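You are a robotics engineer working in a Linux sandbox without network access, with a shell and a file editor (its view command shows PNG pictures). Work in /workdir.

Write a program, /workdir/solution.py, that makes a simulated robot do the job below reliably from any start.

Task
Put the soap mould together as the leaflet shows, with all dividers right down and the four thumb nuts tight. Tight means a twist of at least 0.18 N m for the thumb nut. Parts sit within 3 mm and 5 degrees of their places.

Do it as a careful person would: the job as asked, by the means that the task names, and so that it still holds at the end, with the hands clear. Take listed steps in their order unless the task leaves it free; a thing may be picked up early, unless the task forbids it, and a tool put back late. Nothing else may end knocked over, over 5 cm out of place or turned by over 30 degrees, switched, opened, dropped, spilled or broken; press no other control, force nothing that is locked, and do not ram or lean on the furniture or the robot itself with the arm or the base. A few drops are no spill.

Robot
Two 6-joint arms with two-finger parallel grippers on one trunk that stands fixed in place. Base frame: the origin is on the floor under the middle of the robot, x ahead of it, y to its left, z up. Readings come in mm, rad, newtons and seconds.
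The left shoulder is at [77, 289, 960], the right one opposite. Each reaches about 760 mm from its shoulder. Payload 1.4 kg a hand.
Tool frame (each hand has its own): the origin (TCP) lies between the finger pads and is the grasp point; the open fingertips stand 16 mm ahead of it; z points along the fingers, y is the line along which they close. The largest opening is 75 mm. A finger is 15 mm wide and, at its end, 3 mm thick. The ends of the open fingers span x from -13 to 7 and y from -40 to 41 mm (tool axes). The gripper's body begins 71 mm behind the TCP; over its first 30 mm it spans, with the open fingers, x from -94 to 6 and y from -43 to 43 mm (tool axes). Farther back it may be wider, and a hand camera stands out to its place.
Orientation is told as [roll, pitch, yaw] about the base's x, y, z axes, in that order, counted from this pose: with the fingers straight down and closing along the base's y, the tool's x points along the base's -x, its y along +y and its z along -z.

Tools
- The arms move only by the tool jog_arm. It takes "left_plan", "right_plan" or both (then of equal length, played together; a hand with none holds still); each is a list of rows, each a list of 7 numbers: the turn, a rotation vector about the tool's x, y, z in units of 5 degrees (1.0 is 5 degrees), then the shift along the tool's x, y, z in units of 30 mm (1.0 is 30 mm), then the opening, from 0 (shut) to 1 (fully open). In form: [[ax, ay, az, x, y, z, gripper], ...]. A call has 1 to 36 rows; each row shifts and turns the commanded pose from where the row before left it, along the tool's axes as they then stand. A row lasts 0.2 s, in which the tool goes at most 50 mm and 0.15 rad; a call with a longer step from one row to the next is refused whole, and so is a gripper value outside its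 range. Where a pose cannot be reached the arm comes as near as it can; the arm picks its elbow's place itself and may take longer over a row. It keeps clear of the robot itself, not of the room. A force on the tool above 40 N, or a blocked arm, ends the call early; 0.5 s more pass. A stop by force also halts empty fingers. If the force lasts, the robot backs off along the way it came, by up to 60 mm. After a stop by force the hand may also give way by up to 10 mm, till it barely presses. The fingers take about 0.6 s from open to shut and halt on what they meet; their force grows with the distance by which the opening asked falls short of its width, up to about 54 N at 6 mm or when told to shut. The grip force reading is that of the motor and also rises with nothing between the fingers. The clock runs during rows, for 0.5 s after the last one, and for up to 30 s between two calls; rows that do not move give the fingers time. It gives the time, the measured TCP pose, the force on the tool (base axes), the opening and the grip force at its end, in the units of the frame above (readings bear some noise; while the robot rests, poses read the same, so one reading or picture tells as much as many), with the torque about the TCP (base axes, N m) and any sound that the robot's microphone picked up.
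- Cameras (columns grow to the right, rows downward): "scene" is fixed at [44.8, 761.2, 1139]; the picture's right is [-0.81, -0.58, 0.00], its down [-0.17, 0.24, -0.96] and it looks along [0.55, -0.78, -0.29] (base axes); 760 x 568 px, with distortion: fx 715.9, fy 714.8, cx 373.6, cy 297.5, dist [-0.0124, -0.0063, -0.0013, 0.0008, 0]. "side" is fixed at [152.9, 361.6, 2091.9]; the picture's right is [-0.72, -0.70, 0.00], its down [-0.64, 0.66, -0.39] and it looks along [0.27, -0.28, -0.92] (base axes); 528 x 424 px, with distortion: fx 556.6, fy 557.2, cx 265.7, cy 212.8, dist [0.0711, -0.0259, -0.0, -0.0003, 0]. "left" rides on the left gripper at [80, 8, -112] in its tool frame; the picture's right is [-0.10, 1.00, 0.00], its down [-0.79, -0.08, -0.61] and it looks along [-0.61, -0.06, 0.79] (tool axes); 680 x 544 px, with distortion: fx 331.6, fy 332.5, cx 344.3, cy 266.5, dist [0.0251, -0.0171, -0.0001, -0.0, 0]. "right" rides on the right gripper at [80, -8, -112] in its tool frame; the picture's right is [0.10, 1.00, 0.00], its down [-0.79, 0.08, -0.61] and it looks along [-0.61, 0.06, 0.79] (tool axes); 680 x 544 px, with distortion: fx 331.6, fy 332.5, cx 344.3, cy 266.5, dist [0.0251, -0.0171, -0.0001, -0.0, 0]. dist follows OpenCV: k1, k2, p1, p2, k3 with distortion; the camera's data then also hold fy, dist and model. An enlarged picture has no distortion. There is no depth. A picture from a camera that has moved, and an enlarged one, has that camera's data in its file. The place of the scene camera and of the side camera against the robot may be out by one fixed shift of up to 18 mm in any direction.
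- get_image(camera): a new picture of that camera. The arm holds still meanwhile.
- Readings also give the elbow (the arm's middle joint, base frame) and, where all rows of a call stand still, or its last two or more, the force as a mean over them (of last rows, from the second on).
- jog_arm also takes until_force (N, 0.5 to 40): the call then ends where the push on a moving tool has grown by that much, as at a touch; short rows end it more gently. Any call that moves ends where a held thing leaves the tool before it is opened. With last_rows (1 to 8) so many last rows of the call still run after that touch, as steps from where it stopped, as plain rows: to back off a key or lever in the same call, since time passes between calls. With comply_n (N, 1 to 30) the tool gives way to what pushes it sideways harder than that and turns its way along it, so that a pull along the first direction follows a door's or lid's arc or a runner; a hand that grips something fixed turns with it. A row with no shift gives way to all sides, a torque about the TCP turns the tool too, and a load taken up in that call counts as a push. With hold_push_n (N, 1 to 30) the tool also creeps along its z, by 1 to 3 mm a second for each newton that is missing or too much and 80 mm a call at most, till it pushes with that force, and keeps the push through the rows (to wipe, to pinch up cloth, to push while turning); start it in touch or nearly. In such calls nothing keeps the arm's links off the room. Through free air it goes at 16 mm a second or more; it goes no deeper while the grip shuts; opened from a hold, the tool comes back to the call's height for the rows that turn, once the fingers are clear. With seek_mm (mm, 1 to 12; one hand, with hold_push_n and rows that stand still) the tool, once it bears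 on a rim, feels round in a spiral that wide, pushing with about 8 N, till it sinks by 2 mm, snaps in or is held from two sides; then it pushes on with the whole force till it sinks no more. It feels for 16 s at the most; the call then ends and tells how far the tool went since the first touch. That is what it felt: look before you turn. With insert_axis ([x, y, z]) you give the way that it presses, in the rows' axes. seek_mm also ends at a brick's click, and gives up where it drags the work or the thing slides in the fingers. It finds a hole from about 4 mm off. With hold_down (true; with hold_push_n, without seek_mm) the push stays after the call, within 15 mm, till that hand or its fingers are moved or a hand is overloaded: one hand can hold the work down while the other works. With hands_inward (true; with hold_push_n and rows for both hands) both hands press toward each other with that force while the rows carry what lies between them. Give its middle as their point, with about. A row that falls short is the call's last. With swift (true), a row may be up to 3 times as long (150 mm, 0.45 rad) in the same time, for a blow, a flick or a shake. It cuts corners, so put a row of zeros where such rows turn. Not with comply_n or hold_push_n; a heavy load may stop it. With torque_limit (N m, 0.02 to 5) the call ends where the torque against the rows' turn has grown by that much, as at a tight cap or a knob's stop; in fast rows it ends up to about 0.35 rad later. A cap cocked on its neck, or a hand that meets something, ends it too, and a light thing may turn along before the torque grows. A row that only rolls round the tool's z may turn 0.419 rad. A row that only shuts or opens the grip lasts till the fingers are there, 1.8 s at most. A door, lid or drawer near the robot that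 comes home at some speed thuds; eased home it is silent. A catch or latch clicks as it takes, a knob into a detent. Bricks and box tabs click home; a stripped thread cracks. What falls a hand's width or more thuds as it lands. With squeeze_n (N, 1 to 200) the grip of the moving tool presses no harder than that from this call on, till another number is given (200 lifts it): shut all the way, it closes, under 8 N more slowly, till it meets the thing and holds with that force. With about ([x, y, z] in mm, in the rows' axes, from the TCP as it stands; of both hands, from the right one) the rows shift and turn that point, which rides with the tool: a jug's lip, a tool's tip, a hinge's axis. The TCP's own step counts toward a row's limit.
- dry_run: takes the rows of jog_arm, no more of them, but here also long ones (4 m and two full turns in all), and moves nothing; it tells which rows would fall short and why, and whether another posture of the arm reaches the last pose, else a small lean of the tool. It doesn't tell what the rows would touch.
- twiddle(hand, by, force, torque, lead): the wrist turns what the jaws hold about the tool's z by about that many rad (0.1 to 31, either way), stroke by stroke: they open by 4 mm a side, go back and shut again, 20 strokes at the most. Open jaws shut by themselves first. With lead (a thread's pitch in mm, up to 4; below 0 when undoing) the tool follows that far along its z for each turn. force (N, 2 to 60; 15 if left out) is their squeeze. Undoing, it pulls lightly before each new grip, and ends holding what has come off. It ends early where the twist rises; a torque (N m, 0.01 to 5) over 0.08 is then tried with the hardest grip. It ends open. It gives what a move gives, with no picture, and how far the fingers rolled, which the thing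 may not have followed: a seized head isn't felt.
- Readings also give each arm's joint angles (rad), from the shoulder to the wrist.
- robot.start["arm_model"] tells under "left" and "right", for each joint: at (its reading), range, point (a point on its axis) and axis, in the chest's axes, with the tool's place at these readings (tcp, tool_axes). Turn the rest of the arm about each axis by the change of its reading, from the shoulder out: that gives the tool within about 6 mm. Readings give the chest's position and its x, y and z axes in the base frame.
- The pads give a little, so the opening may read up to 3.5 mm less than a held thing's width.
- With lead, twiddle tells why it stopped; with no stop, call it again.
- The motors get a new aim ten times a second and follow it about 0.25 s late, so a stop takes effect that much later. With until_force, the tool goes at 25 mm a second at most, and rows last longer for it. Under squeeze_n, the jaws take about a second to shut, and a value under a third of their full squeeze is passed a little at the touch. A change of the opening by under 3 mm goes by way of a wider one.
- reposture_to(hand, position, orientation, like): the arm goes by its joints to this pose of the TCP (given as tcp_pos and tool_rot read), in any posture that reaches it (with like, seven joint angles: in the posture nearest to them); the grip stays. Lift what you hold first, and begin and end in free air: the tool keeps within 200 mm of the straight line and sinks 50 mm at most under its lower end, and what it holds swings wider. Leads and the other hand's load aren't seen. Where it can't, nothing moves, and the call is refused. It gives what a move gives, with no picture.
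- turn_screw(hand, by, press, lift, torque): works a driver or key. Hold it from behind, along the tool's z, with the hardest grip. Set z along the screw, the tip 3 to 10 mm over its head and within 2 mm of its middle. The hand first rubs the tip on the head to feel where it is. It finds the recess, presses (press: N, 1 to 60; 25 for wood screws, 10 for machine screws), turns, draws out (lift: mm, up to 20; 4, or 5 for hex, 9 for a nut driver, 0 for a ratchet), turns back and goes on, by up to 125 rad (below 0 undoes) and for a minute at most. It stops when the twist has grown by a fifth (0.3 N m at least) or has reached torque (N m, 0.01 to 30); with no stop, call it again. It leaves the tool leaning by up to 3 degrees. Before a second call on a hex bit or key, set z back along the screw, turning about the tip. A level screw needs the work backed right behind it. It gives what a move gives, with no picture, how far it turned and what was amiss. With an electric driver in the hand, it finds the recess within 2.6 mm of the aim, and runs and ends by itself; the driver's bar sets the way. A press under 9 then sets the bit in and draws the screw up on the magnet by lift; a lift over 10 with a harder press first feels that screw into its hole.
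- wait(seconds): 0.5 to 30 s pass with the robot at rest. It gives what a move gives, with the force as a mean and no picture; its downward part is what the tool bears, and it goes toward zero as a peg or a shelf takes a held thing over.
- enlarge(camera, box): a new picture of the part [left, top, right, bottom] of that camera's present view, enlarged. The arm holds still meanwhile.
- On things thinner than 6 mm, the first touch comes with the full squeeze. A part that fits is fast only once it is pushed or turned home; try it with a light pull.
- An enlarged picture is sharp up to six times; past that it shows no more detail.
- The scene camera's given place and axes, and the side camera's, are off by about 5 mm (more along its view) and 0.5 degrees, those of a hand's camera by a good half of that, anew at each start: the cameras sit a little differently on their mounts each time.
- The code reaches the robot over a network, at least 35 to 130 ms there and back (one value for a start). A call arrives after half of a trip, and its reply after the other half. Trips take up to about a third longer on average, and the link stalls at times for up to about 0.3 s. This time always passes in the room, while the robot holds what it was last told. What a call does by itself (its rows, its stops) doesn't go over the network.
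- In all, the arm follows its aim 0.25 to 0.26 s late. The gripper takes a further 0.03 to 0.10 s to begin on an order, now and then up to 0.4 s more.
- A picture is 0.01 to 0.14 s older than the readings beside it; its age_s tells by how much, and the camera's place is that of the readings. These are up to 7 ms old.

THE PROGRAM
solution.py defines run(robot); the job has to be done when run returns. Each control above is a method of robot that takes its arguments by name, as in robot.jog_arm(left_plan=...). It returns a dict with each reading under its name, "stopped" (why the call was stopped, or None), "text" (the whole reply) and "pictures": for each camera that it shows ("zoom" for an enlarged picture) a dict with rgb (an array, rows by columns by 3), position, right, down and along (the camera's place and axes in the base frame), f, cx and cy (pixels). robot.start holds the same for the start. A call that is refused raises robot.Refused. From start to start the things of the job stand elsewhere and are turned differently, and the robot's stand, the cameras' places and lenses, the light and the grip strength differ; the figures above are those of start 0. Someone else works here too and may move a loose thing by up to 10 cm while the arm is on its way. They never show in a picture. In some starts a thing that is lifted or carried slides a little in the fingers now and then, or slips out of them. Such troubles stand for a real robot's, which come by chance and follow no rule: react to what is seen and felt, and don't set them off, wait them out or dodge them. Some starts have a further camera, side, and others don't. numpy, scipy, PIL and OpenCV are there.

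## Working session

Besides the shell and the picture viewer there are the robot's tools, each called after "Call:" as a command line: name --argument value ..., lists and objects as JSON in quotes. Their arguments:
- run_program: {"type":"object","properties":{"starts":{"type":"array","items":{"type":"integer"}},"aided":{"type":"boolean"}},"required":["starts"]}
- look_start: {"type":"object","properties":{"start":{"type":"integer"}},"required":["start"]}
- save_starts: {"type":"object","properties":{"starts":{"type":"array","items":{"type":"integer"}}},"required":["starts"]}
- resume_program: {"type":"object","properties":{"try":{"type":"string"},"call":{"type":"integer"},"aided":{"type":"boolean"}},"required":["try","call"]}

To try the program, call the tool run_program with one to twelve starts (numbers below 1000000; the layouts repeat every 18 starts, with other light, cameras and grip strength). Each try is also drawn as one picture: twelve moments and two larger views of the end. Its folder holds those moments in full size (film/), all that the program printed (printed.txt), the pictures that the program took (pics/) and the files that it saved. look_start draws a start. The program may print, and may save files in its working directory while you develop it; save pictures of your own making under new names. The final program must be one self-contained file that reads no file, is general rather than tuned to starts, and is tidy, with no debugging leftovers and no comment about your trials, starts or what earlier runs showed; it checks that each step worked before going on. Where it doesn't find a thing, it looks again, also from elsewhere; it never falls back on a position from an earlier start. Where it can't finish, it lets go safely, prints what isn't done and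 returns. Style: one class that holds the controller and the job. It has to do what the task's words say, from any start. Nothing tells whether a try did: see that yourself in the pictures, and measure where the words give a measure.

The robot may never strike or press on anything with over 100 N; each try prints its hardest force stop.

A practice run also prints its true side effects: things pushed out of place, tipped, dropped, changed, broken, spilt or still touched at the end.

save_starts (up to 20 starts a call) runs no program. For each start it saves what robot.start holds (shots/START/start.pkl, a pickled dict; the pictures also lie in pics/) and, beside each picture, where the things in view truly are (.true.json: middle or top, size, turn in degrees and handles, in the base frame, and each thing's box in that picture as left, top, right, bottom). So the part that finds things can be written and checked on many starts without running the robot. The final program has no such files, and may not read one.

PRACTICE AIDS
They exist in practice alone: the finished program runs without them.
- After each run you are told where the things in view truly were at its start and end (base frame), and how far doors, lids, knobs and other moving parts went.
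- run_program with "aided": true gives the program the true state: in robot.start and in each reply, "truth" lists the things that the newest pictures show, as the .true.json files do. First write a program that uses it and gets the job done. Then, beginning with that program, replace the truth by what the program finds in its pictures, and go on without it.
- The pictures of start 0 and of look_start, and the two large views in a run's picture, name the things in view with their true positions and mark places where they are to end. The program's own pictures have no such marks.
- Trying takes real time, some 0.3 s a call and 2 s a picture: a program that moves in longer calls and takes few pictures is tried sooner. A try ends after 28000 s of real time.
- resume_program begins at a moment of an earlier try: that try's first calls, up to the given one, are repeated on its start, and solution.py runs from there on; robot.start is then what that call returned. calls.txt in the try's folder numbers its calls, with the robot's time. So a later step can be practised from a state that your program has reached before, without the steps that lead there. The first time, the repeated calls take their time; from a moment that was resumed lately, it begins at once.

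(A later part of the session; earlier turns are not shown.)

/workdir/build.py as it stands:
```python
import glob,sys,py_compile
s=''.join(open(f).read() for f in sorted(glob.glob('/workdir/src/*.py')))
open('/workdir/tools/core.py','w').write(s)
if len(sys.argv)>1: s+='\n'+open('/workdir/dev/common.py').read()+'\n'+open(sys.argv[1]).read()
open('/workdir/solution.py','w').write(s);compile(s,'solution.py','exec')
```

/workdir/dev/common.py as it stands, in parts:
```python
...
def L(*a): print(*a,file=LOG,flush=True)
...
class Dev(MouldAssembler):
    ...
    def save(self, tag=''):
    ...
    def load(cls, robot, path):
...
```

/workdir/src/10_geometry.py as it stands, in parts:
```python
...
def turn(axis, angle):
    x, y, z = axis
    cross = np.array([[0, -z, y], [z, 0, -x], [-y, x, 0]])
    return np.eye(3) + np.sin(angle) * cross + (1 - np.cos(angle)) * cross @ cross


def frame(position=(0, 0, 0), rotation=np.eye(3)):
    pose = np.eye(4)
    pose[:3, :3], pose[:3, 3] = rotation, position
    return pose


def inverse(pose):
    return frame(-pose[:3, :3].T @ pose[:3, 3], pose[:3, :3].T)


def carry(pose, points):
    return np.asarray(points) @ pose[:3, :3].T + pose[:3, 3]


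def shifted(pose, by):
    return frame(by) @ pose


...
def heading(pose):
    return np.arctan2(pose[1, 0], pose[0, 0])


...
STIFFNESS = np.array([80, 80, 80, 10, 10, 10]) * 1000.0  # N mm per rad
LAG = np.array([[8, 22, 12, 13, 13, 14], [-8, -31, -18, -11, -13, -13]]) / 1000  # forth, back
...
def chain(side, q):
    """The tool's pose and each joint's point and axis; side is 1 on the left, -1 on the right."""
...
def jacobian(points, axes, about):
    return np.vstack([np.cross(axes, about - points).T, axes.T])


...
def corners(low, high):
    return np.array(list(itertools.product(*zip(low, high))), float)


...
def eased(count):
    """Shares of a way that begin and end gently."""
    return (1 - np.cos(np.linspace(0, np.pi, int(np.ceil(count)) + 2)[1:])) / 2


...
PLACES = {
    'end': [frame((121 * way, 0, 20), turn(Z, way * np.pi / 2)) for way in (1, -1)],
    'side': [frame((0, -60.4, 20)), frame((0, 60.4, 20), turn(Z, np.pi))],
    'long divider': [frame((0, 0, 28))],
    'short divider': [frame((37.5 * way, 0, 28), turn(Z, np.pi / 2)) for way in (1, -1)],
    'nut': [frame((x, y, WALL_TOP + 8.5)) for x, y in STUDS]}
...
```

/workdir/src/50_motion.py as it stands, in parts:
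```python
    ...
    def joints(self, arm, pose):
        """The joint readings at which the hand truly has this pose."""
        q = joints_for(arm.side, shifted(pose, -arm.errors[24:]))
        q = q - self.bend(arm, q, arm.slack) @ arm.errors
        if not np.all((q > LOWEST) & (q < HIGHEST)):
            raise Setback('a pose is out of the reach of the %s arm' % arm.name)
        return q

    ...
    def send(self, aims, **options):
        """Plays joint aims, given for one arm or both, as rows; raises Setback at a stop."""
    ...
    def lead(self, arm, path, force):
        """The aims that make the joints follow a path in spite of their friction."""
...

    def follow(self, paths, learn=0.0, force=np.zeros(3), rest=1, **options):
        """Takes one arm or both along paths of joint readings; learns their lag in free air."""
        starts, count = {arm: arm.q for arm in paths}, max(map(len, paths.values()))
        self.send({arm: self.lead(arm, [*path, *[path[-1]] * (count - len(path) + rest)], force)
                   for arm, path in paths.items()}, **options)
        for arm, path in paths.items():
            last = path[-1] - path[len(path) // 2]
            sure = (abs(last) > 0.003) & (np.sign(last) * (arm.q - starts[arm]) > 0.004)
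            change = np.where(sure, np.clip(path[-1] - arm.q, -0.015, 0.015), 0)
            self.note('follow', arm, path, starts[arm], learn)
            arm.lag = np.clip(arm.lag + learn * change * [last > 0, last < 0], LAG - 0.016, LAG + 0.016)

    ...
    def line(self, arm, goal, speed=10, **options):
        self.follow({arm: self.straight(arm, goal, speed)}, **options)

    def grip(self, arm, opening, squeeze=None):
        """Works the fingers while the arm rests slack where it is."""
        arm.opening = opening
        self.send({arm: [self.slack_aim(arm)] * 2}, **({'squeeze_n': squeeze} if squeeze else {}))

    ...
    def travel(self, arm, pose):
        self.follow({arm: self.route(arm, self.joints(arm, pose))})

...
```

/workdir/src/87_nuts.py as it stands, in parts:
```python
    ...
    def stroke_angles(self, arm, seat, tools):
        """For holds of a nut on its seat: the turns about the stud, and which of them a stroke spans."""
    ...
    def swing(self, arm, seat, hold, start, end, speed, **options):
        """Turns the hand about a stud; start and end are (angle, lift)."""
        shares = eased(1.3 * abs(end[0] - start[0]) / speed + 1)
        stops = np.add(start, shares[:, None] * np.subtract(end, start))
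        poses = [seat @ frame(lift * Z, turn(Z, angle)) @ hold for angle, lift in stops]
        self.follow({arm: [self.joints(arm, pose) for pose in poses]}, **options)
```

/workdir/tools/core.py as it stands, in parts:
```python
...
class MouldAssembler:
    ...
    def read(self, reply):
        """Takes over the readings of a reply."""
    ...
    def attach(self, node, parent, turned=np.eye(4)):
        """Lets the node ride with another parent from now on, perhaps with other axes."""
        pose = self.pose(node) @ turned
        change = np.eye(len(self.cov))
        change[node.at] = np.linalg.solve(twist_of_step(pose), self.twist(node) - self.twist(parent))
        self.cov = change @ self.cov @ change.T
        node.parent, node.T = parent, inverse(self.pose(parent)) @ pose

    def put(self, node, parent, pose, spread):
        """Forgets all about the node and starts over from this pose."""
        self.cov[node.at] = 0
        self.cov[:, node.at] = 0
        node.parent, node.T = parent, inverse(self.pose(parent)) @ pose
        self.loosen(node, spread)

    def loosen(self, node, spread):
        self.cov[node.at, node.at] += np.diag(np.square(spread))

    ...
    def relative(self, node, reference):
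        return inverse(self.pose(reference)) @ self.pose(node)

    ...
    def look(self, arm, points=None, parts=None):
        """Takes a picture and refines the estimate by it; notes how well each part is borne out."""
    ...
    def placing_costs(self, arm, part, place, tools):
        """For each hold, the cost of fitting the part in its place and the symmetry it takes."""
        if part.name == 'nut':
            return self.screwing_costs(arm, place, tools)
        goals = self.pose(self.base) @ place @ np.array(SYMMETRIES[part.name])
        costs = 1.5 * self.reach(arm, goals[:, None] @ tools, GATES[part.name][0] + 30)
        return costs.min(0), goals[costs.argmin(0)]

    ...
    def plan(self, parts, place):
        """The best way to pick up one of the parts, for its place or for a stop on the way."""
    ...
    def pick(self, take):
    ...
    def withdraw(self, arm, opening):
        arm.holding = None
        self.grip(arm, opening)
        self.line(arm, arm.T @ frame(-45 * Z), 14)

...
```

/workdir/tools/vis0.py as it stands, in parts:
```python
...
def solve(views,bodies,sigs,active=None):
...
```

```bash
cd /workdir && cat src/70_base.py src/80_planning.py src/87_nuts.py dev/common.py dev/e2.py dev/e3.py dev/e4.py
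```

```text
    # ------------------------------------------------------------------------ drawing the base near

    def base_ways(self):
        """Ways to slide the base to where both arms reach it, as lists of its poses, best first."""
        board, start, ways = self.pose(self.board), self.pose(self.base), []
        cloud = np.vstack([carry(self.pose(part), part.shape.skin) for part in self.parts
                           if part.known and part is not self.base and not part.done]
                          + [carry(board, LEAFLET)])
        cloud = cloud[cloud[:, 2] < BOARD + 40]
        outline = np.array([[(-140, -100, -99), (140, 100, 99)]])
        back = np.clip(board[0, 3] - 400, 20, 75)
        for aside, half in itertools.product(range(-30, 31, 10), (0, np.pi)):
            goal = board @ frame((aside, -back, PLATE), turn(Z, half))
            swing = wrapped(heading(goal) - heading(start))
            if abs(swing) < 2:
                count = 1.5 * max(np.linalg.norm(goal[:3, 3] - start[:3, 3]), 146 * abs(swing)) / 12
                poses = [frame(start[:3, 3] + share * (goal[:3, 3] - start[:3, 3]),
                               turn(Z, share * swing) @ start[:3, :3]) for share in eased(count)]
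                gaps = [min(15, box_distance(carry(inverse(pose), cloud), outline)) for pose in poses]
                ways.append((abs(goal[1, 3]) / 5 + abs(swing) - min(gaps) - gaps[-1], poses))
        return [poses for _, poses in sorted(ways, key=lambda way: way[0])]

    def stud_way(self, arm, stud, poses, cloud):
        """The hand's poses that hold a stud while the base takes the given poses, or None."""
        tips = [carry(pose, [*stud, STUD_TOP - 10]) for pose in [self.pose(self.base), *poses]]
        outward = tips[0] - arm.links[0]
        for lean in np.radians((0, 10, 20, 30, 40)):
            rotation = turn(Z, np.arctan2(outward[1], outward[0])) @ turn(Y, -lean) @ DOWN
            tools = [frame(tip - 6 * rotation[:, 2], rotation) for tip in tips]
            above = tools[0] @ frame(-45 * Z)
            if (self.strain(arm, above, *tools) < 1.2
                    and all(self.clearance(tool, 20, cloud) > 5 for tool in tools[::4])):
                return Record(cost=lean, tools=tools, above=above, stud=stud)
        return None

    def draw_base(self):
        """Slides the base near and square, with each hand on one of its studs."""
        clouds = {arm: self.obstacles(arm, [self.base], False) for arm in self.arms}
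        for poses in self.base_ways():
            ways = [[self.stud_way(arm, stud, poses, clouds[arm]) for stud in STUDS] for arm in self.arms]
            pairs = [(left, right) for left, right in itertools.product(*ways) if left and right
                     and min(a[1, 3] - b[1, 3] for a, b in zip(left.tools, right.tools)) > 150]
            if pairs:
                break
        else:
            raise Setback('the base cannot be reached')
        pair = dict(zip(self.arms, min(pairs, key=lambda pair: pair[0].cost + pair[1].cost)))
        on_base = {arm: inverse(self.pose(self.base)) @ way.tools[0] for arm, way in pair.items()}
        for arm in self.arms:
            arm.opening = 26
            self.travel(arm, pair[arm].above)
            if self.look(arm).seen[self.base][0] < 0.5:
                self.base.known = False
                raise Setback('the base is not where it was')
        for arm in self.arms:
            self.line(arm, self.pose(self.base) @ on_base[arm])
            arm.opening = 0
        self.send({arm: [arm.aim] * 2 for arm in self.arms}, squeeze_n=18)
        self.note('studs', self.left.width, self.right.width)
        held = all(2 < arm.width < 8 for arm in self.arms)
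        if held:
            studs = {arm: inverse(arm.T) @ self.pose(self.base) @ [*pair[arm].stud, 0, 1] for arm in self.arms}
            paths = {arm: [self.joints(arm, tool) for tool in pair[arm].tools[1:]] for arm in self.arms}
            self.follow(paths)
            self.send({arm: np.linspace(arm.aim, arm.aim + np.clip(paths[arm][-1] - arm.q, -0.06, 0.06), 4)
                       for arm in self.arms})
            left, right = (arm.T[:3, :3] @ studs[arm][:3] + arm.T[:3, 3] for arm in self.arms)
            seen, modelled = left - right, pair[self.left].stud - pair[self.right].stud
            rotation = turn(Z, np.arctan2(seen[1], seen[0]) - np.arctan2(modelled[1], modelled[0]))
            centre = (left + right) / 2 - rotation[:, :2] @ (pair[self.left].stud + pair[self.right].stud) / 2
            self.put(self.base, self.ground, frame([*centre[:2], self.pose(self.base)[2, 3]], rotation),
                     [4, 4, 0.3, 0.001, 0.001, 0.03])
        for arm in self.arms:
            arm.opening = 26
        self.send({arm: [self.slack_aim(arm)] * 2 for arm in self.arms})
        self.follow({arm: self.straight(arm, arm.T @ frame(-40 * Z), 20) for arm in self.arms})
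        for arm in self.arms:
            self.look(arm)


    # ------------------------------------------------------------------------ planning

    def opening_for(self, tool, width, cloud):
        """The opening with which the hand can come to this pose and leave it, or None."""
        for gap in (9, 6, 4):
            if all(self.clearance(tool @ frame(-back * Z), width + 2 * gap, cloud) > 2
                   for back in (0, 20, 45)):
                return min(width + 2 * gap, OPENING)
        return None

    def reach(self, arm, tools, rise):
        """The cost of coming down to tool poses from a height and of backing off from them."""
        costs = self.strain(arm, tools, tools @ frame(-45 * Z), shifted(tools, rise * Z))
        return np.where(tools[..., 2, 2] < -0.5, costs, np.inf)

    def placing_costs(self, arm, part, place, tools):
        """For each hold, the cost of fitting the part in its place and the symmetry it takes."""
        if part.name == 'nut':
            return self.screwing_costs(arm, place, tools)
        goals = self.pose(self.base) @ place @ np.array(SYMMETRIES[part.name])
        costs = 1.5 * self.reach(arm, goals[:, None] @ tools, GATES[part.name][0] + 30)
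        return costs.min(0), goals[costs.argmin(0)]

    def endings(self, part, place):
        """For each arm, the cost of each hold for fitting the part; infinite where it can't."""
        holds, endings = HOLDS[part.name], {}
        for arm in self.arms:
            cloud = self.obstacles(arm, [part], False)
            costs, goals = self.placing_costs(arm, part, place, holds.tools)
            endings[arm] = np.full(len(costs), np.inf)
            for index in cheapest(costs + holds.costs, 200):
                if self.clearance(goals[index] @ holds.tools[index], holds.widths[index] + 12, cloud) > 2:
                    endings[arm][index] = costs[index] + holds.costs[index]
        return endings

    def takes(self, arm, part, onward, count):
        """The best ways to pick the part up, given what each hold costs afterwards."""
        holds, cloud, found = HOLDS[part.name], self.obstacles(arm, [part], False), []
        tools = self.pose(part) @ holds.rolled
        costs = self.reach(arm, tools, 36) + 4 * abs(holds.rolls) + onward[:, None]
        costs += self.racked(part) * (holds.rolls != 0)
        for index, roll in cheapest(costs, 400):
            if all(take.index != index for take in found):
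                width = holds.widths[index] + 14 * abs(holds.rolls[roll])
                opening = self.opening_for(tools[index, roll], width, cloud)
                if opening:
                    found.append(Record(arm=arm, part=part, index=index, cost=costs[index, roll],
                                        on_part=holds.rolled[index, roll], roll=holds.rolls[roll],
                                        hold=holds.tools[index], width=holds.widths[index],
                                        opening=opening))
            if len(found) == count:
                break
        return found

    def spots(self, part):
        """Free and level poses on the board or the bare base where the part can wait upright."""
        cloud, size, poses = self.obstacles(self.left, [part], False), part.shape.size, []
        centres = carry(self.pose(self.board), np.mgrid[-330:331:30, -120:61:30, 0:1].reshape(3, -1).T)
        if all(other.name == 'end' for other in self.kit if other.done):
            on_base = carry(self.pose(self.base), np.mgrid[-70:71:35, -40:41:40, 0:1].reshape(3, -1).T)
            centres = np.vstack([centres, on_base])
        feet, around = (corners(-reach, reach)[::2] for reach in (0.35 * size + 5, 0.5 * size + 12))
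        for centre in centres:
            near = cloud[np.linalg.norm(cloud - centre, axis=1) < size[0] / 2 + 60]
            for angle in np.radians(np.arange(0, 360, 30)):
                pose = self.pose(self.base) @ frame(rotation=turn(Z, angle))
                pose[:3, 3] = centre + size[2] / 2 * Z
                if (np.all(abs(self.floor(carry(pose, feet)) - centre[2]) < 2)
                        and np.all(self.floor(carry(pose, around)) < centre[2] + 2)
                        and box_distance(carry(inverse(pose), near), part.shape.bounds[None]) > 14):
                    poses.append(pose)
        return np.array(poses).reshape(-1, 4, 4)

    def stopover(self, take, spots, endings):
        """The best spot to leave the part for a better hold, as (cost, pose, opening), or None."""
        holds, cloud = HOLDS[take.part.name], self.obstacles(take.arm, [take.part], False)
        if take.part.name != 'nut':
            spots = (spots[:, None] @ np.array(SYMMETRIES[take.part.name])).reshape(-1, 4, 4)
        seconds = [(arm, index) for arm in self.arms for index in cheapest(endings[arm], 24)]
        costs = np.array([endings[arm][index] + self.reach(arm, spots @ holds.tools[index], 30)
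                          for arm, index in seconds]).reshape(len(seconds), len(spots))
        costs = costs + self.reach(take.arm, spots @ take.hold, 30)
        for second, spot in cheapest(costs, 60):
            index = seconds[second][1]
            opening = self.opening_for(spots[spot] @ take.hold, take.width, cloud)
            if opening and self.opening_for(spots[spot] @ holds.tools[index], holds.widths[index], cloud):
                return costs[second, spot], spots[spot], opening
        return None

    def plan(self, parts, place):
        """The best way to pick up one of the parts, for its place or for a stop on the way."""
        endings, holds = self.endings(parts[0], place), HOLDS[parts[0].name]
        options = [take for part in parts for arm in self.arms
                   for take in self.takes(arm, part, endings[arm], 1)]
        for take in options:
            take.direct = True
        for part in parts:
            if min([take.cost for take in options], default=np.inf) > REGRIP:
                spots = self.spots(part)
                for take in [take for arm in self.arms
                             for take in self.takes(arm, part, REGRIP + holds.costs / 2, 5)]:
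                    stop = self.stopover(take, spots, endings)
                    take.direct, take.cost = False, take.cost + (stop[0] if stop else np.inf)
                    options.append(take)
        best = min(options, key=lambda take: take.cost, default=None)
        return best if best and best.cost < np.inf else None

    # ------------------------------------------------------------------------ the nuts

    def stroke_angles(self, arm, seat, tools):
        """For holds of a nut on its seat: the turns about the stud, and which of them a stroke spans."""
        outward = seat[:3, 3] - arm.links[0]
        middle = np.arctan2(outward[1], outward[0]) - heading(seat) - np.arctan2(-tools[:, 1, 0], -tools[:, 0, 0])
        angles = middle[:, None] + np.linspace(2.1, -2.1, 43)
        turns = np.tile(np.eye(4), (*angles.shape, 1, 1))
        turns[..., :3, :3] = Rotation.from_rotvec(angles.reshape(-1, 1) * Z).as_matrix().reshape(*angles.shape, 3, 3)
        poses = seat @ turns @ tools[:, None]
        free = self.strain(arm, poses, shifted(poses, 12 * Z)) < 1.1
        free[:, 21] &= self.reach(arm, poses[:, 21], 45) < 1.1
        return angles, np.c_[np.cumprod(free[:, 21::-1], 1)[:, :0:-1], np.cumprod(free[:, 21:], 1)] > 0

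    def screwing_costs(self, arm, place, tools):
        seat = self.pose(self.base) @ place
        angles, spanned = self.stroke_angles(arm, seat, tools)
        costs = np.where(spanned.sum(1) > 14, 30 / (spanned.sum(1) + 1), np.inf)
        return costs, np.array([seat @ frame(rotation=turn(Z, angle)) for angle in angles[:, 21]])

    def swing(self, arm, seat, hold, start, end, speed, **options):
        """Turns the hand about a stud; start and end are (angle, lift)."""
        shares = eased(1.3 * abs(end[0] - start[0]) / speed + 1)
        stops = np.add(start, shares[:, None] * np.subtract(end, start))
        poses = [seat @ frame(lift * Z, turn(Z, angle)) @ hold for angle, lift in stops]
        self.follow({arm: [self.joints(arm, pose) for pose in poses]}, **options)
import pickle, os, time, traceback, sys
np.set_printoptions(suppress=True, linewidth=220, precision=2, legacy='1.25')
class Tap:
    """counts calls"""
    def __init__(s, robot, n=0): s.r=robot; s.n=n; s.start=robot.start; s.Refused=robot.Refused; s.log=[]
    def __getattr__(s, k):
        f=getattr(s.r,k)
        def g(**a):
            r=f(**a); s.n+=1; s.t=r.get('time_s',getattr(s,'t',0))
            if 'leant' in r['text'] or 'sound' in r['text'] or 'heard' in r['text']:
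                for l in r['text'].split('\n'):
                    if 'leant' in l or 'sound' in l or 'heard' in l: L('   !!',s.n,l[:200])
            return r
        return g
FOLLOWS=[]
LOG=open('log.txt','w')
def L(*a): print(*a,file=LOG,flush=True)
def overlay(a,v,sc=1):
    im=v.rgb[:,:,::-1].copy();so=a.solids()
    for b in [p for p in a.parts if p.known]:
        s=a.edges_in(v,b,so)
        if s is None: continue
        for p,t,k in zip(s.spots,s.tangents,s.bold): cv2.line(im,tuple(((p-t)*16).astype(int).tolist()),tuple(((p+t)*16).astype(int).tolist()),(0,255,0) if k else(255,0,255),1,cv2.LINE_AA,4)
    return im
class Dev(MouldAssembler):
    def note(self, what, *a):
        n=self.robot.n;t=self.reply['time_s']
        if what=='look':
            arm,v=a;cv2.imwrite('o%04d_%s.jpg'%(n,arm.name[0]),overlay(self,v),[1,88])
            L(n,t,'look',arm.name,' '.join('%s %.2f/%d'%(p.name[:2],*s) for p,s in v.seen.items() if s[1]>12 and (s[0]<.75 or p.parent in self.arms or p is self.base)))
        elif what=='follow':
            arm,path,start,learn=a;last=path[-1]-path[len(path)//2]
            FOLLOWS.append(dict(n=n,side=arm.side,path=np.array(path),start=start,q=arm.q,aim=arm.aim,lag=arm.lag.copy(),learn=learn,hold=arm.holding and arm.holding.name))
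            try: d=chain(arm.side,path[-1])[0][:3,3]-chain(arm.side,arm.q)[0][:3,3]
            except: d=0
            L(n,t,'  go',arm.name[0],len(path),np.round((path[-1]-arm.q)*1e3).astype(int),np.round(last*1e3).astype(int),d.round(1))
        else: L(n,t,what,*[getattr(x,'name',x) if isinstance(x,Record) else x for x in a])
    def save(self, tag=''):
        d={k:v for k,v in vars(self).items() if k not in('robot','reply')}
        def enc(x):
            return x
        class P(pickle.Pickler):
            def persistent_id(s,o):
                if o is Record: return 'R'
                for k,sh in SHAPES.items():
                    if o is sh: return 'S'+k
        with open('state%04d.pkl'%self.robot.n,'wb') as f: P(f).dump(d)
        pickle.dump(FOLLOWS,open('follows.pkl','wb'));L(self.robot.n,'saved',tag)
    @classmethod
    def load(cls, robot, path):
        class U(pickle.Unpickler):
            def persistent_load(s,k): return Record if k=='R' else SHAPES[k[1:]]
        a=cls.__new__(cls);vars(a).update(U(open(path,'rb')).load());a.robot=Tap(robot,int(path[-8:-4]));a.reply=robot.start
        for p in a.kit:
            if p.place is not None: p.place=min(PLACES[p.name],key=lambda q:abs(q-p.place).sum())
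        if hasattr(a,'intended'): a.intended=min(sum(PLACES.values(),[]),key=lambda q:abs(q-a.intended).sum())
        if 'left_tcp_pos' in robot.start: a.read(robot.start)
        return a
    def show(self):
        for p in self.parts:
            T=self.pose(p);L('  ',p.name,p.known,T[:3,3].round(1),np.degrees(Rotation.from_matrix(T[:3,:3]).as_euler('xyz')).round(1),round(getattr(p,'evidence',0),1),'DONE'*bool(p.done))
def steps(a,until,limit=3):
    bad=0
    while bad<limit and not until(a):
        try:
            if not a.advance(): break
            a.save('step')
        except Setback as e:
            L('SETBACK',e);print('setback',a.robot.n,e);bad+=1;a.save('setback')
    a.show();print('calls',a.robot.n)
def steps(a,until):
    bad=0
    while bad<3 and not until(a):
        try:
            a.advance();a.save('step')
        except Setback as e:
            L('SETBACK',e);print('setback',e);bad+=1;a.save('setback')
    a.show();print('calls',a.robot.n)
def run(robot):
    a=Dev(Tap(robot))
    a.survey([0,1,2,3]);a.show();a.save('survey')
    a.draw_base();a.save('base')
    steps(a,lambda a:sum(p.done for p in a.kit)>=2)
def run(robot):
    a=Dev.load(robot,'/workdir/runs/013_start1/state0084.pkl')
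    for p in a.kit:
        if p.place is not None: p.place=min(PLACES[p.name],key=lambda q:abs(q-p.place).sum())
    steps(a,lambda a:sum(p.done for p in a.kit)>=7)
def rep(a,arm,seat,hold,tag):
    T=inverse(seat)@arm.T@inverse(hold)
    L(a.robot.n,a.reply['time_s'],tag,'pos',T[:3,3].round(2),'ang %.3f'%heading(T),'tilt',T[:2,2].round(3),'w',arm.width,'aim-q',((arm.aim-arm.q)*1e3).round(0),'tq',a.reply[arm.name+'_wrist_torque'])
def run(robot):
    a=Dev.load(robot,'/workdir/runs/015_start1/state0244.pkl')
    for arm in a.arms: arm.lag=LAG.copy()
    nuts=[p for p in a.kit if p.name=='nut']
    place=min(PLACES['nut'],key=lambda place: carry(a.pose(a.base), place[:3, 3]) @ [0.1, 1, 0])
    take=a.plan(nuts,place);L('plan',take.arm.name,take.direct,take.cost,np.arcsin(take.hold[2,0]));a.pick(take)
    arm,part=take.arm,take.part;w=a.other(arm);part.place=place
    cost,goal=a.placing_costs(arm,part,place,inverse(part.T)[None]);take.turned=np.eye(4)
    on=inverse(a.pose(a.base))@goal[0]
    a.travel(arm,shifted(goal[0],38*Z)@inverse(part.T))
    L('watch',a.watch(w,goal[0][:3,3]+20*Z))
    near=[a.base]+[p for p in a.kit if p.done]+[part]
    def see(tag,own=True):
        a.look(w,carry(a.pose(a.base)@place,corners((-45,-45,-40),(45,45,45))),near)
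        if own: a.look(arm,carry(a.pose(a.base)@place,corners((-45,-45,-40),(45,45,45))),near)
        T=inverse(a.pose(a.base)@on)@a.pose(part);L(a.robot.n,tag,'nut',T[:3,3].round(2),T[:2,2].round(3),'base',a.pose(a.base)[:2,3].round(1),'%.3f'%heading(a.pose(a.base)))
    def to(lift,speed,**k):
        a.line(arm,shifted(a.pose(a.base)@on,lift*Z)@inverse(part.T),speed,**k);rep(a,arm,a.pose(a.base)@on,inverse(part.T),'to %s'%lift)
    see('38');to(22,4,learn=.9);see('22');a.save('hover')
    to(5,3);see('down');a.save('down')
    hold=inverse(part.T);seat=a.pose(a.base)@on
    angles,sp=a.stroke_angles(arm,seat,hold[None]);A=wrapped(angles[0][sp[0]]);L('range',A[0],A[-1])
    lift=(inverse(seat)@a.pose(part))[2,3];start=0
    a.grip(arm,0,12)
    for k in range(4):
        a.swing(arm,seat,hold,(start,lift),(A[-1],lift-.6),.13,force=-1.5*Z);rep(a,arm,seat,hold,'turned')
        a.attach(part,a.base);a.grip(arm,36);rep(a,arm,seat,hold,'open');a.loosen(part,[.5,.5,1,.03,.03,0]);see('free',False)
        seat=a.pose(a.base)@on;lift=(inverse(seat)@a.pose(part))[2,3];start=A[0]
        a.swing(arm,seat,hold,(A[-1],lift),(start,lift),.3,swift=True);rep(a,arm,seat,hold,'back')
        a.grip(arm,0);rep(a,arm,seat,hold,'shut')
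    a.grip(arm,36);a.save('end')
```

```bash
cd /workdir && cat src/85_handling.py; ls tools runs
```

```text
    # ------------------------------------------------------------------------ picking up and putting down

    def confirm(self, arm, part):
        """Looks whether a part is still where it was; if not, it has to be searched for."""
        pose = self.pose(part)
        self.loosen(part, [0.7, 0.7, 0.2, 0.01, 0.003, 0.01])
        view = self.look(arm)
        share, count = view.seen[part]
        if share < 0.5 or count < 10:
            part.known = False
            raise Setback('the %s is not where it was' % part.name)
        if np.linalg.norm(step_between(pose, self.pose(part))[3:]) > 1:
            raise Setback('the %s lies the other way round' % part.name)

    def in_hand(self, arm, pose, along, across):
        """Sets the held part's pose, which the pads fix but for a slide and a turn between them."""
        part = arm.holding
        closing = np.eye(3)[abs(pose[1, :3]).argmax()]
        if part.name == 'nut':
            closing = np.zeros(3)
        self.put(part, arm, arm.T @ pose, np.r_[np.where(closing, 0.5, along), np.where(closing, across, 0.02)])

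    def check_hold(self, arm):
        if abs(arm.width - arm.take.width) > 4.5:
            self.note('lost', arm.width)
            raise Setback('the %s has slipped' % arm.holding.name)

    def racked(self, part):
        pegs = carry(inverse(self.pose(part)) @ self.pose(self.board), [(x, y, 10) for x, y in PEGS])
        return box_distance(pegs, part.shape.bounds[None]) < 9

    def unrack(self, arm, pose):
        """Frees a bar held askew, which would jam if lifted: raises one end, then draws it out."""
        part, cloud, start = arm.holding, self.obstacles(arm, [self.board]), arm.T
        length, _, height = part.shape.size
        ways = []
        for along in (pose[:3, 0], -pose[:3, 0]):
            heel = frame(pose[:3, 3] - length / 2 * along - height / 2 * Z)
            tilted = heel @ frame(rotation=turn(np.cross(along, Z), 0.19)) @ inverse(heel) @ start
            drawn = shifted(tilted, 62 * along)
            gap = self.clearance(drawn, arm.width, cloud, (part.shape, inverse(start) @ shifted(pose, 8 * Z)))
            ways.append((self.strain(arm, tilted, drawn, shifted(drawn, 30 * Z)) - min(gap, 5), tilted, drawn))
        _, tilted, drawn = min(ways, key=lambda way: way[0])
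        self.line(arm, tilted, 6)
        self.line(arm, drawn, 8)

    def pick(self, take):
        arm, part = take.arm, take.part
        self.park(self.other(arm))
        arm.opening = take.opening
        self.travel(arm, self.pose(part) @ take.on_part @ frame(-45 * Z))
        self.confirm(arm, part)
        pose, jammed = self.pose(part), take.roll and self.racked(part)
        self.line(arm, pose @ take.on_part, 8, learn=0.6)
        self.grip(arm, 0, 5 if jammed else 200)
        self.note('gripped', arm.width, step_between(pose @ take.on_part, arm.T))
        if not -4.5 < arm.width - take.width < 3 + 30 * abs(take.roll):
            self.withdraw(arm, take.opening)
            part.known = False
            raise Setback('the hand missed the %s' % part.name)
        arm.holding, arm.take = part, take
        self.in_hand(arm, inverse(take.hold), 2.5, 0.05)
        if jammed:
            self.unrack(arm, pose)
        self.line(arm, shifted(arm.T, (36 if part.place is None else 70) * Z), 12)
        part.place, part.done = None, False
        if jammed:
            self.grip(arm, 0, 200)
        self.loosen(self.ground, [1, 1, 0, 0, 0, 0.002])
        self.check_hold(arm)

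    def withdraw(self, arm, opening):
        arm.holding = None
        self.grip(arm, opening)
        self.line(arm, arm.T @ frame(-45 * Z), 14)

    def set_down(self, arm, spot, opening):
        part = arm.holding
        self.travel(arm, shifted(spot, 28 * Z) @ inverse(part.T))
        self.check_hold(arm)
        self.line(arm, shifted(spot, -2 * Z) @ inverse(part.T), 7)
        pose = frame([*self.pose(part)[:2, 3], spot[2, 3]], spot[:3, :3])
        self.put(part, self.ground, pose, [4, 2, 0.5, 0.01, 0.01, 0.03])
        self.withdraw(arm, opening)
        self.confirm(arm, part)

    # ------------------------------------------------------------------------ fitting the bars

    def watch(self, arm, point):
        """Posts a free hand so that its camera sees a point past the working hand."""
        cloud = self.obstacles(arm)
        cloud = np.vstack([cloud, cloud[cloud[:, 2] > BOARD + 80] - 45 * Z])
        for away, lean, azimuth in itertools.product((150, 190, 240, 300), (0.6, 0.8, 1.0), (0.8, 1.05, 1.3)):
            pose = frame(point, turn(Z, -arm.side * azimuth) @ turn(Y, -lean) @ DOWN) @ frame(-away * Z)
            if self.strain(arm, pose) < 1 and self.clearance(pose, 0, cloud) > 20:
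                arm.opening = 0
                self.travel(arm, pose)
                return True
        return False

    def feet(self, part, pose):
        """The two ends of a bar's lower edge."""
        length, _, height = part.shape.size
        return carry(pose, [(way * (length / 2 - 3), 0, -height / 2) for way in (1, -1)])

    def target(self, part):
        """Where a part has to go, given where the parts that guide it truly stand on the base."""
        guides = [other for other in self.kit if other.done and other.name == GUIDES.get(part.name)]
        feet = self.feet(part, part.place)
        for guide in guides:
            near = np.linalg.norm(feet - guide.place[:3, 3], axis=1).argmin()
            feet[near] = carry(guide.T @ inverse(guide.place), feet[near])
        along = feet[0] - feet[1]
        return self.pose(self.base) @ frame([*feet.mean(0)[:2], part.place[2, 3]],
                                            turn(Z, np.arctan2(along[1], along[0])))

    def offsets(self, part):
        """How far each foot is from its place: along the part, across it and upward."""
        target = self.target(part)
        return (self.feet(part, self.pose(part)) - self.feet(part, target)) @ target[:3, :3]

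    def lower(self, arm, lift, speed, **options):
        """Takes the held part to a height over its place, getting right above it early on."""
        part = arm.holding
        goal = shifted(self.target(part), lift * Z) @ inverse(part.T)
        drop = arm.T[2, 3] - goal[2, 3]
        poses = [shifted(between(arm.T, shifted(goal, drop * Z), min(1, 3 * share)), -share * drop * Z)
                 for share in eased(1.5 * abs(drop) / speed + 1)]
        self.follow({arm: [self.joints(arm, pose) for pose in poses]}, **options)
        self.note('lowered', lift, self.offsets(part).round(1).tolist())

    def inspect(self, arm, watcher, along=0.6, across=0.02):
        """Looks at the held part and its guides, which a touch may have shifted."""
        part = arm.holding
        near = [self.base, part] + [other for other in self.kit if other.done]
        self.loosen(self.base, [0.3, 0.3, 0, 0, 0, 0.002])
        for other in near[2:]:
            self.loosen(other, [0.1, 0.1, 0.02, 0.001, 0, 0.0005])
        self.check_hold(arm)
        self.in_hand(arm, part.T, along, across)
        if watcher:
            bounds = [carry(pose, part.shape.corners * 1.25) for pose in (self.pose(part), self.target(part))]
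            self.look(watcher, np.vstack(bounds), near)
            self.note('watched', self.offsets(part).round(1).tolist())
        self.look(arm, parts=near)
        self.note('own', self.offsets(part).round(1).tolist(), step_between(inverse(arm.take.hold) @ arm.take.turned, part.T))
        return self.offsets(part)

    def shove(self, arm, point, move, gate):
        """Slides a caught part sideways by about this much while pressing it lightly down."""
        part, start, way = arm.holding, arm.T, unit(move)
        lever = carry(inverse(arm.T), point)
        columns = jacobian(*chain(arm.side, arm.q)[1:], carry(chain(arm.side, arm.q)[0], lever))[:3]
        signs = np.sign((0.4 * way - Z) @ columns)
        signs[[0, 3, 4, 5]] = np.sign(way @ columns)[[0, 3, 4, 5]]
        begin = arm.q
        for push in np.arange(0.3, 3.5, 0.3):
            lag = np.where(signs > 0, *arm.lag)
            lag[[0, 5]] = arm.lag.mean(0)[[0, 5]]
            aim = begin + lag * friction_scale(arm.side, begin) + self.bias(arm, push * way - 1.5 * Z, carry(chain(arm.side, arm.q)[0], lever))
            self.send({arm: [aim]})
            moved = carry(arm.T, lever) - carry(start, lever)
            self.note('shove', round(push, 1), (moved @ way).round(1), moved.round(1))
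            if moved[2] < -2 or moved @ way > np.linalg.norm(move):
                break

    def insert(self, arm, place, goal):
        """Lowers the held bar into its place past each edge on which it may catch."""
        part, gates = arm.holding, GATES[arm.holding.name]
        arm.take.turned = inverse(goal) @ self.pose(self.base) @ place
        self.attach(part, arm, arm.take.turned)
        part.place, watcher = place, self.other(arm)
        self.travel(arm, shifted(self.target(part), (gates[0] + 32) * Z) @ inverse(part.T))
        if not self.watch(watcher, self.target(part)[:3, 3] + (gates[0] + 10) * Z):
            watcher = None
        self.inspect(arm, watcher, 4, 0.07)
        self.lower(arm, gates[0] + 13, 4, learn=0.9)
        self.inspect(arm, watcher, 0.2, 0.002)
        self.save('hover')
        for gate in gates:
            self.lower(arm, gate - 6, 3)
            for attempt in range(6):
                offsets = self.inspect(arm, watcher)
                caught = offsets[:, 2] > gate - 2
                if not caught.any():
                    break
                self.save('caught')
                move = -self.target(part)[:3, :2] @ offsets[caught, :2].mean(0)
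                self.shove(arm, self.feet(part, self.pose(part))[caught].mean(0), move, gate)
            else:
                self.lower(arm, gates[0] + 13, 6)
                raise Setback('the %s does not go in' % part.name)
        outward = self.pose(self.base)[:3, :3] @ (unit(place[:3, 3] * [1, 1, 0]) + X * (part.name != 'end'))
        self.lower(arm, -5, 7, force=1.2 * outward * (part.name != 'short divider'))
        self.inspect(arm, watcher)
        self.attach(part, self.base)
        self.withdraw(arm, arm.take.width + 14)
        self.loosen(part, [0.5, 0.5, 0.5, 0.01, 0.005, 0.005])
        self.look(arm)
        self.note('released', self.offsets(part).round(1).tolist(), step_between(place, part.T))
        part.done = abs(self.offsets(part)).max() < 2

    # ------------------------------------------------------------------------ the job

    def deliver(self, arm, place):
        """Brings the held part to its place, or to a spot from where it can be held better."""
        part = arm.holding
        cost, goal = self.placing_costs(arm, part, place, inverse(part.T)[None])
        if arm.take.direct and cost[0] < np.inf:
            return self.insert(arm, place, goal[0])
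        arm.take.hold = inverse(part.T)
        stop = self.stopover(arm.take, self.spots(part), self.endings(part, place))
        if stop is None:
            raise Setback('there is no room for the %s' % part.name)
        self.set_down(arm, *stop[1:])

    def advance(self):
        """Does the next thing that the leaflet asks for; tells whether there was one."""
        for kind, places in PLACES.items():
            parts = [part for part in self.kit if part.name == kind]
            places = [place for place in places if not any(part.done and part.place is place for part in parts)]
            if places:
                break
        else:
            return False
        holders = [arm for arm in self.arms if arm.holding]
        if holders:
            self.deliver(holders[0], self.intended)
            return True
        parts = [part for part in parts if part.known and not part.done]
        if not parts:
            self.survey([0, 1, 2, 3])
            return True
        self.intended = min(places, key=lambda place: carry(self.pose(self.base), place[:3, 3]) @ [-0.1, 1, 0])
        take = self.plan(parts, self.intended)
        if take is None:
            raise Setback('the %s cannot be reached' % kind)
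        self.note('plan', kind, take.arm, take.direct, round(take.cost, 1), take.roll, (take.hold @ [0, 0, 8, 1])[:3], np.arcsin(take.hold[0, 2]))
        self.pick(take)
        return True
runs:
002_start0
003_start0
004_start0
004_start14
004_start6
005_start14
006_start14
007_start14
008_start0
008_start4
009_start0
009_start1
009_start10
009_start11
009_start2
009_start3
009_start4
009_start5
009_start6
009_start7
009_start8
009_start9
010_start12
010_start13
010_start14
010_start15
010_start16
010_start17
011_start0
012_start0
013_start1
014_start1
015_start1
016_start1

tools:
all2.sh
an6.py
base.py
core.py
fing.py
geo5.py
geo6.py
kin.py
lag.py
mont.py
off.py
plan18.py
t1.py
t2.py
t3.py
t4.py
t5.py
t6.py
t7.py
t8.py
t9.py
vis0.py
```

```bash
cd /workdir && grep -v "  go" runs/016_start1/log.txt | cut -c1-260; ls runs/016_start1; cat runs/016_start1/printed.txt | tail
```

```text
plan right True 0.7535987755982988 -0.2617993877991494
247 488.0 look right ba 0.71/45
249 492.8 gripped 24.8 [-0.78  1.36 -0.7  -0.    0.   -0.01]
watch True
253 503.7 look left ba 0.76/19
254 503.7 look right ba 0.80/97 nu 0.87/18
254 38 nut [-1.03 -0.41 38.  ] [-0.01  0.01] base [428.   49.3] 1.554
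255 506.8 to 22 pos [ 0.04 -0.09 23.93] ang 0.003 tilt [-0.01  0.  ] w 24.8 aim-q [ -6.  23.   7.  -7. -16.  15.] tq [-0.13, 0.01, 0.07]
256 506.8 look left ba 0.70/19
257 506.8 look right ba 0.77/97 nu 0.89/18
257 22 nut [-0.15 -0.23 23.22] [-0.01  0.  ] base [427.8  49.6] 1.554
257 saved hover
258 510.2 to 5 pos [-0.23  0.07  5.63] ang 0.000 tilt [ 0. -0.] w 24.8 aim-q [ -8.  24.   8. -10. -12.  15.] tq [-0.21, 0.03, 0.06]
259 510.2 look left ba 0.71/19
260 510.2 look right ba 0.73/97 nu 0.87/18
260 down nut [-0.22  0.18  5.62] [ 0. -0.] base [427.8  49.5] 1.553
260 saved down
range 1.8997748621561064 -1.900225137843894
262 517.3 turned pos [-1.89  1.78  4.55] ang -1.814 tilt [0. 0.] w 25.2 aim-q [ -2.  37. -23.  39. -22.  97.] tq [0.62, -0.79, 0.99]
263 518.3 open pos [-5.91  1.49  3.52] ang -1.801 tilt [0.02 0.01] w 36.3 aim-q [ -3.  -7.  -2. -11.  -6.  14.] tq [0.29, -0.18, 0.25]
264 518.3 shaken end side short divider nut
264 518.3 look left ba 0.47/19
264 free nut [-1.29  0.91  5.75] [ 0.01 -0.01] base [424.5  47. ] 1.552
265 523.3 back pos [-1.47  1.2   2.57] ang 1.901 tilt [0.01 0.01] w 36.1 aim-q [-12.  21. -24.  22.  11. -21.] tq [0.09, 0.03, -0.09]
266 524.8 shut pos [1.12 1.44 2.62] ang 1.900 tilt [-0.    0.01] w 25.3 aim-q [-5. -2. -3. 12.  2. -0.] tq [-0.03, 0.05, -0.01]
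268 536.4 turned pos [0.33 1.14 2.09] ang -1.819 tilt [-0.    0.01] w 25.3 aim-q [ -3.  25. -26.  31. -20.  82.] tq [0.55, -0.73, 0.89]
269 537.4 open pos [-3.43  0.58  2.39] ang -1.810 tilt [0.01 0.01] w 36.4 aim-q [ -2.  -3.  -2. -12.  -5.  10.] tq [0.3, -0.16, 0.24]
270 537.4 look left ba 0.50/18
270 free nut [-1.4   1.02  5.2 ] [ 0.01 -0.01] base [424.3  46.6] 1.551
271 542.2 back pos [-1.76  1.51  2.35] ang 1.903 tilt [0.   0.01] w 36.3 aim-q [-13.  21. -25.  22.  10. -20.] tq [0.07, 0.05, -0.08]
272 543.4 shut pos [0.38 1.85 2.61] ang 1.904 tilt [-0.    0.01] w 25.1 aim-q [-7. -2. -3. 12.  2.  2.] tq [0.08, 0.01, 0.03]
274 555.0 turned pos [0.25 2.58 1.37] ang -1.811 tilt [0.   0.01] w 25.1 aim-q [ -4.  24. -23.  27. -18.  88.] tq [0.52, -0.65, 0.84]
275 556.0 open pos [-3.49  2.28  1.79] ang -1.801 tilt [0.02 0.01] w 36.1 aim-q [ -2.  -2.  -2. -12.  -4.  11.] tq [0.3, -0.14, 0.21]
276 556.0 look left ba 0.47/19
276 free nut [-1.33  1.07  4.68] [-0. -0.] base [424.1  46.3] 1.550
277 560.8 back pos [-0.97  1.46  2.14] ang 1.902 tilt [0.   0.01] w 36.0 aim-q [-13.  21. -21.  21.  10. -22.] tq [0.06, -0.01, -0.07]
278 562.3 shut pos [0.02 1.83 2.44] ang 1.904 tilt [-0.    0.01] w 24.9 aim-q [-5. -2. -3.  6.  2.  3.] tq [-0.02, 0.02, -0.01]
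280 573.9 turned pos [-0.13  3.54  2.02] ang -1.815 tilt [0. 0.] w 24.8 aim-q [ -6.  25. -22.  22. -14.  83.] tq [0.61, -0.69, 0.87]
281 574.9 open pos [-3.65  3.24  2.  ] ang -1.808 tilt [0.02 0.01] w 35.9 aim-q [ -2.  -4.  -3. -11.  -4.   7.] tq [0.33, -0.11, 0.23]
282 574.9 look left ba 0.44/19
282 free nut [-1.47  1.08  4.11] [-0.01  0.  ] base [424.   46.1] 1.549
283 579.8 back pos [0.21 1.85 1.35] ang 1.906 tilt [0.01 0.01] w 35.7 aim-q [-16.  12. -11.  14.   8. -20.] tq [0.06, 0.03, -0.07]
284 580.9 shut pos [0.51 2.2  1.73] ang 1.905 tilt [0.01 0.01] w 24.4 aim-q [-6. -1. -3.  3.  2.  0.] tq [-0.07, 0.02, 0.0]
285 saved end
calls.txt
film
film.png
follows.pkl
log.txt
o0247_r.jpg
o0253_l.jpg
o0254_r.jpg
o0256_l.jpg
o0257_r.jpg
o0259_l.jpg
o0260_r.jpg
o0264_l.jpg
o0270_l.jpg
o0276_l.jpg
o0282_l.jpg
pics
printed.txt
solution.py
state0257.pkl
state0260.pkl
state0285.pkl
```

View /workdir/runs/016_start1/film.png

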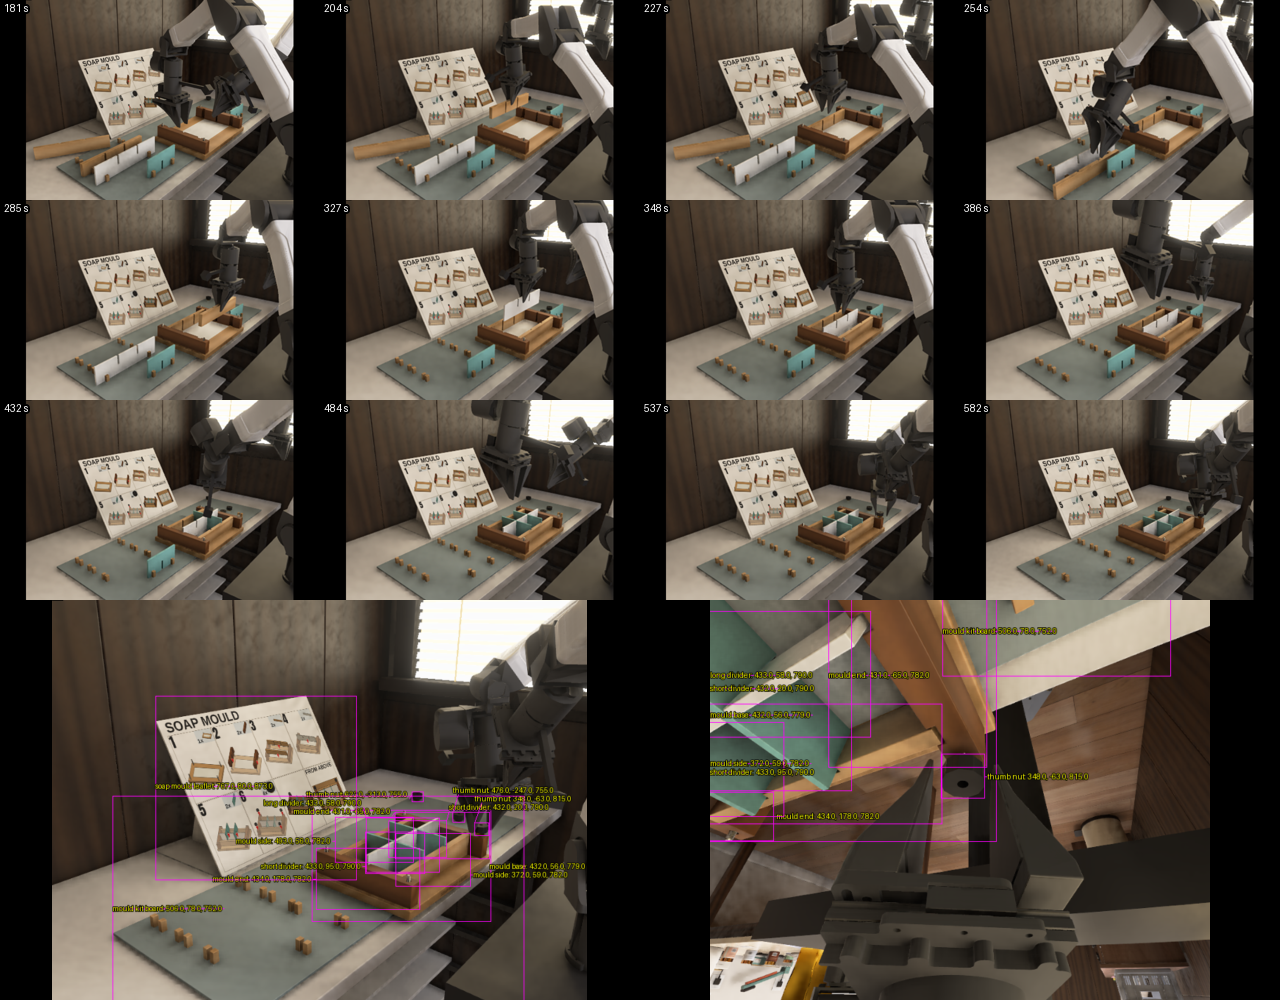

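```bash
cd /workdir && python3 - <<'EOF'
import re
p='src/87_nuts.py'
s=open(p).read()
s=s[:s.index("    def swing(")]
s+='''    def swing(self, arm, nut, hold, turning, speed, sinking=0.0, **options):
        """Works the fingers, then turns the hand about a nut from one angle to another."""
        seat = self.pose(self.base) @ nut.place @ frame(nut.T[2, 3] * Z - nut.place[2, 3] * Z)
        shares = eased(1.3 * abs(turning[1] - turning[0]) / speed)
        path = [self.joints(arm, seat @ frame(-share * sinking * Z, turn(Z, angle)) @ hold)
                for share, angle in zip(shares, turning[0] + shares * (turning[1] - turning[0]))]
        self.follow({arm: path}, pause=True, **options)
        return path[-1]

    def twist_on(self, arm, nut, wanted):
        """The clockwise torque (N m) on a nut, by how far the joints stay behind the wanted readings."""
        pose, points, axes = chain(arm.side, arm.q)
        columns = jacobian(points, axes, carry(pose, self.relative(nut, arm)[:3, 3]))
        return -np.linalg.solve(columns.T, STIFFNESS * (wanted - arm.q))[5] / 1000
'''
open(p,'w').write(s)
p='src/50_motion.py'
s=open(p).read()
s=s.replace('''    def follow(self, paths, learn=0.0, force=np.zeros(3), rest=1, **options):
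        """Takes one arm or both along paths of joint readings; learns their lag in free air."""
        starts, count = {arm: arm.q for arm in paths}, max(map(len, paths.values()))
        self.send({arm: self.lead(arm, [*path, *[path[-1]] * (count - len(path) + rest)], force)
                   for arm, path in paths.items()}, **options)
''','''    def follow(self, paths, learn=0.0, force=np.zeros(3), pause=False, **options):
        """Takes one arm or both along paths of joint readings; learns their lag in free air.

        With pause, the fingers first get the time to reach their opening.
        """
        starts, count = {arm: arm.q for arm in paths}, max(map(len, paths.values())) + 1
        self.send({arm: [*[arm.aim] * pause, *self.lead(arm, [*path, *[path[-1]] * (count - len(path))], force)]
                   for arm, path in paths.items()}, **options)
''')
open(p,'w').write(s)
EOF
cat > dev/e5.py <<'EOF'
def rep(a,arm,seat,hold,tag,*more):
    T=inverse(seat)@arm.T@inverse(hold)
    L(a.robot.n,a.reply['time_s'],tag,'pos',T[:3,3].round(2),'ang %.3f'%heading(T),'w',arm.width,a.reply[arm.name+'_grasp_force'],'aim-q',((arm.aim-arm.q)*1e3).round(0),'tq',a.reply[arm.name+'_wrist_torque'][2],*more)
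def run(robot):
    a=Dev.load(robot,'/workdir/runs/015_start1/state0244.pkl')
    for arm in a.arms: arm.lag=LAG.copy()
    nuts=[p for p in a.kit if p.name=='nut']
    place=min(PLACES['nut'],key=lambda place: carry(a.pose(a.base), place[:3, 3]) @ [0.1, 1, 0])
    take=a.plan(nuts,place);a.pick(take)
    arm,part=take.arm,take.part;part.place=place
    cost,goal=a.placing_costs(arm,part,place,inverse(part.T)[None]);take.turned=np.eye(4)
    on=inverse(a.pose(a.base))@goal[0];start=heading(inverse(place)@on)
    a.travel(arm,shifted(goal[0],38*Z)@inverse(part.T))
    near=[a.base]+[p for p in a.kit if p.done]+[part]
    def see(tag):
        a.loosen(a.base,[.5,.5,0,0,0,.003])
        a.look(arm,carry(a.pose(a.base)@place,corners((-60,-60,-40),(60,60,45))),near)
        T=inverse(a.pose(a.base)@on)@a.pose(part);L(a.robot.n,tag,'nut',T[:3,3].round(2),T[:2,2].round(3),'base',a.pose(a.base)[:2,3].round(1),'%.3f'%heading(a.pose(a.base)))
    def to(lift,speed,**k):
        a.line(arm,shifted(a.pose(a.base)@on,lift*Z)@inverse(part.T),speed,**k);rep(a,arm,a.pose(a.base)@on,inverse(part.T),'to %s'%lift)
    see('38');to(21,4,learn=.9);see('22')
    to(3,3);see('down')
    hold=inverse(part.T);a.attach(part,a.base)
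    angles,sp=a.stroke_angles(arm,a.pose(a.base)@place,hold[None]);A=angles[0][sp[0]];A=A-2*np.pi*np.round((A.mean()-start)/2/np.pi);L('range',A[0],A[-1],start)
    seat=lambda:a.pose(a.base)@place
    for k in range(12):
        arm.opening=0;sink=(start-A[-1])/2/np.pi
        q=a.swing(arm,part,hold,(start,A[-1]),.3,sink,swift=True,squeeze_n=8,force=-(1.5 if k==0 else 0)*Z);tw=a.twist_on(arm,part,q)
        rep(a,arm,seat(),hold,'turned','twist %.3f'%tw)
        if part.T[2,3]>place[2,3]+sink: part.T=shifted(part.T,-sink*Z)
        arm.opening=37;start=A[0]
        q=a.swing(arm,part,hold,(A[-1],start),.4,swift=True);rep(a,arm,seat(),hold,'back','twist %.3f'%a.twist_on(arm,part,q))
        if k%2 or k>7:
            a.put(part,a.base,seat()@frame((part.T[2,3]-place[2,3])*Z),[.1,.1,1,.01,.01,.001]);see('free')
    a.save('home')
    for sq in (5,12,18):
        arm.opening=0
        for j in range(4):
            q=a.swing(arm,part,hold,(start,start-.15),.05,squeeze_n=sq);start-=.15;rep(a,arm,seat(),hold,'slip %d'%sq,'cmd %.3f twist %.3f'%(start,a.twist_on(arm,part,q)))
        a.grip(arm,37)
    a.grip(arm,0,200);start=heading(inverse(seat())@arm.T@inverse(hold))
    for j in range(14):
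        q=a.swing(arm,part,hold,(start,start-.012),.05);start-=.012;tw=a.twist_on(arm,part,q);rep(a,arm,seat(),hold,'hard','cmd %.3f twist %.3f'%(start,tw))
        if tw>.42: break
    a.withdraw(arm,40);see('end');a.save('end')
EOF
python3 build.py dev/e5.py
```

```text
(no output)
```

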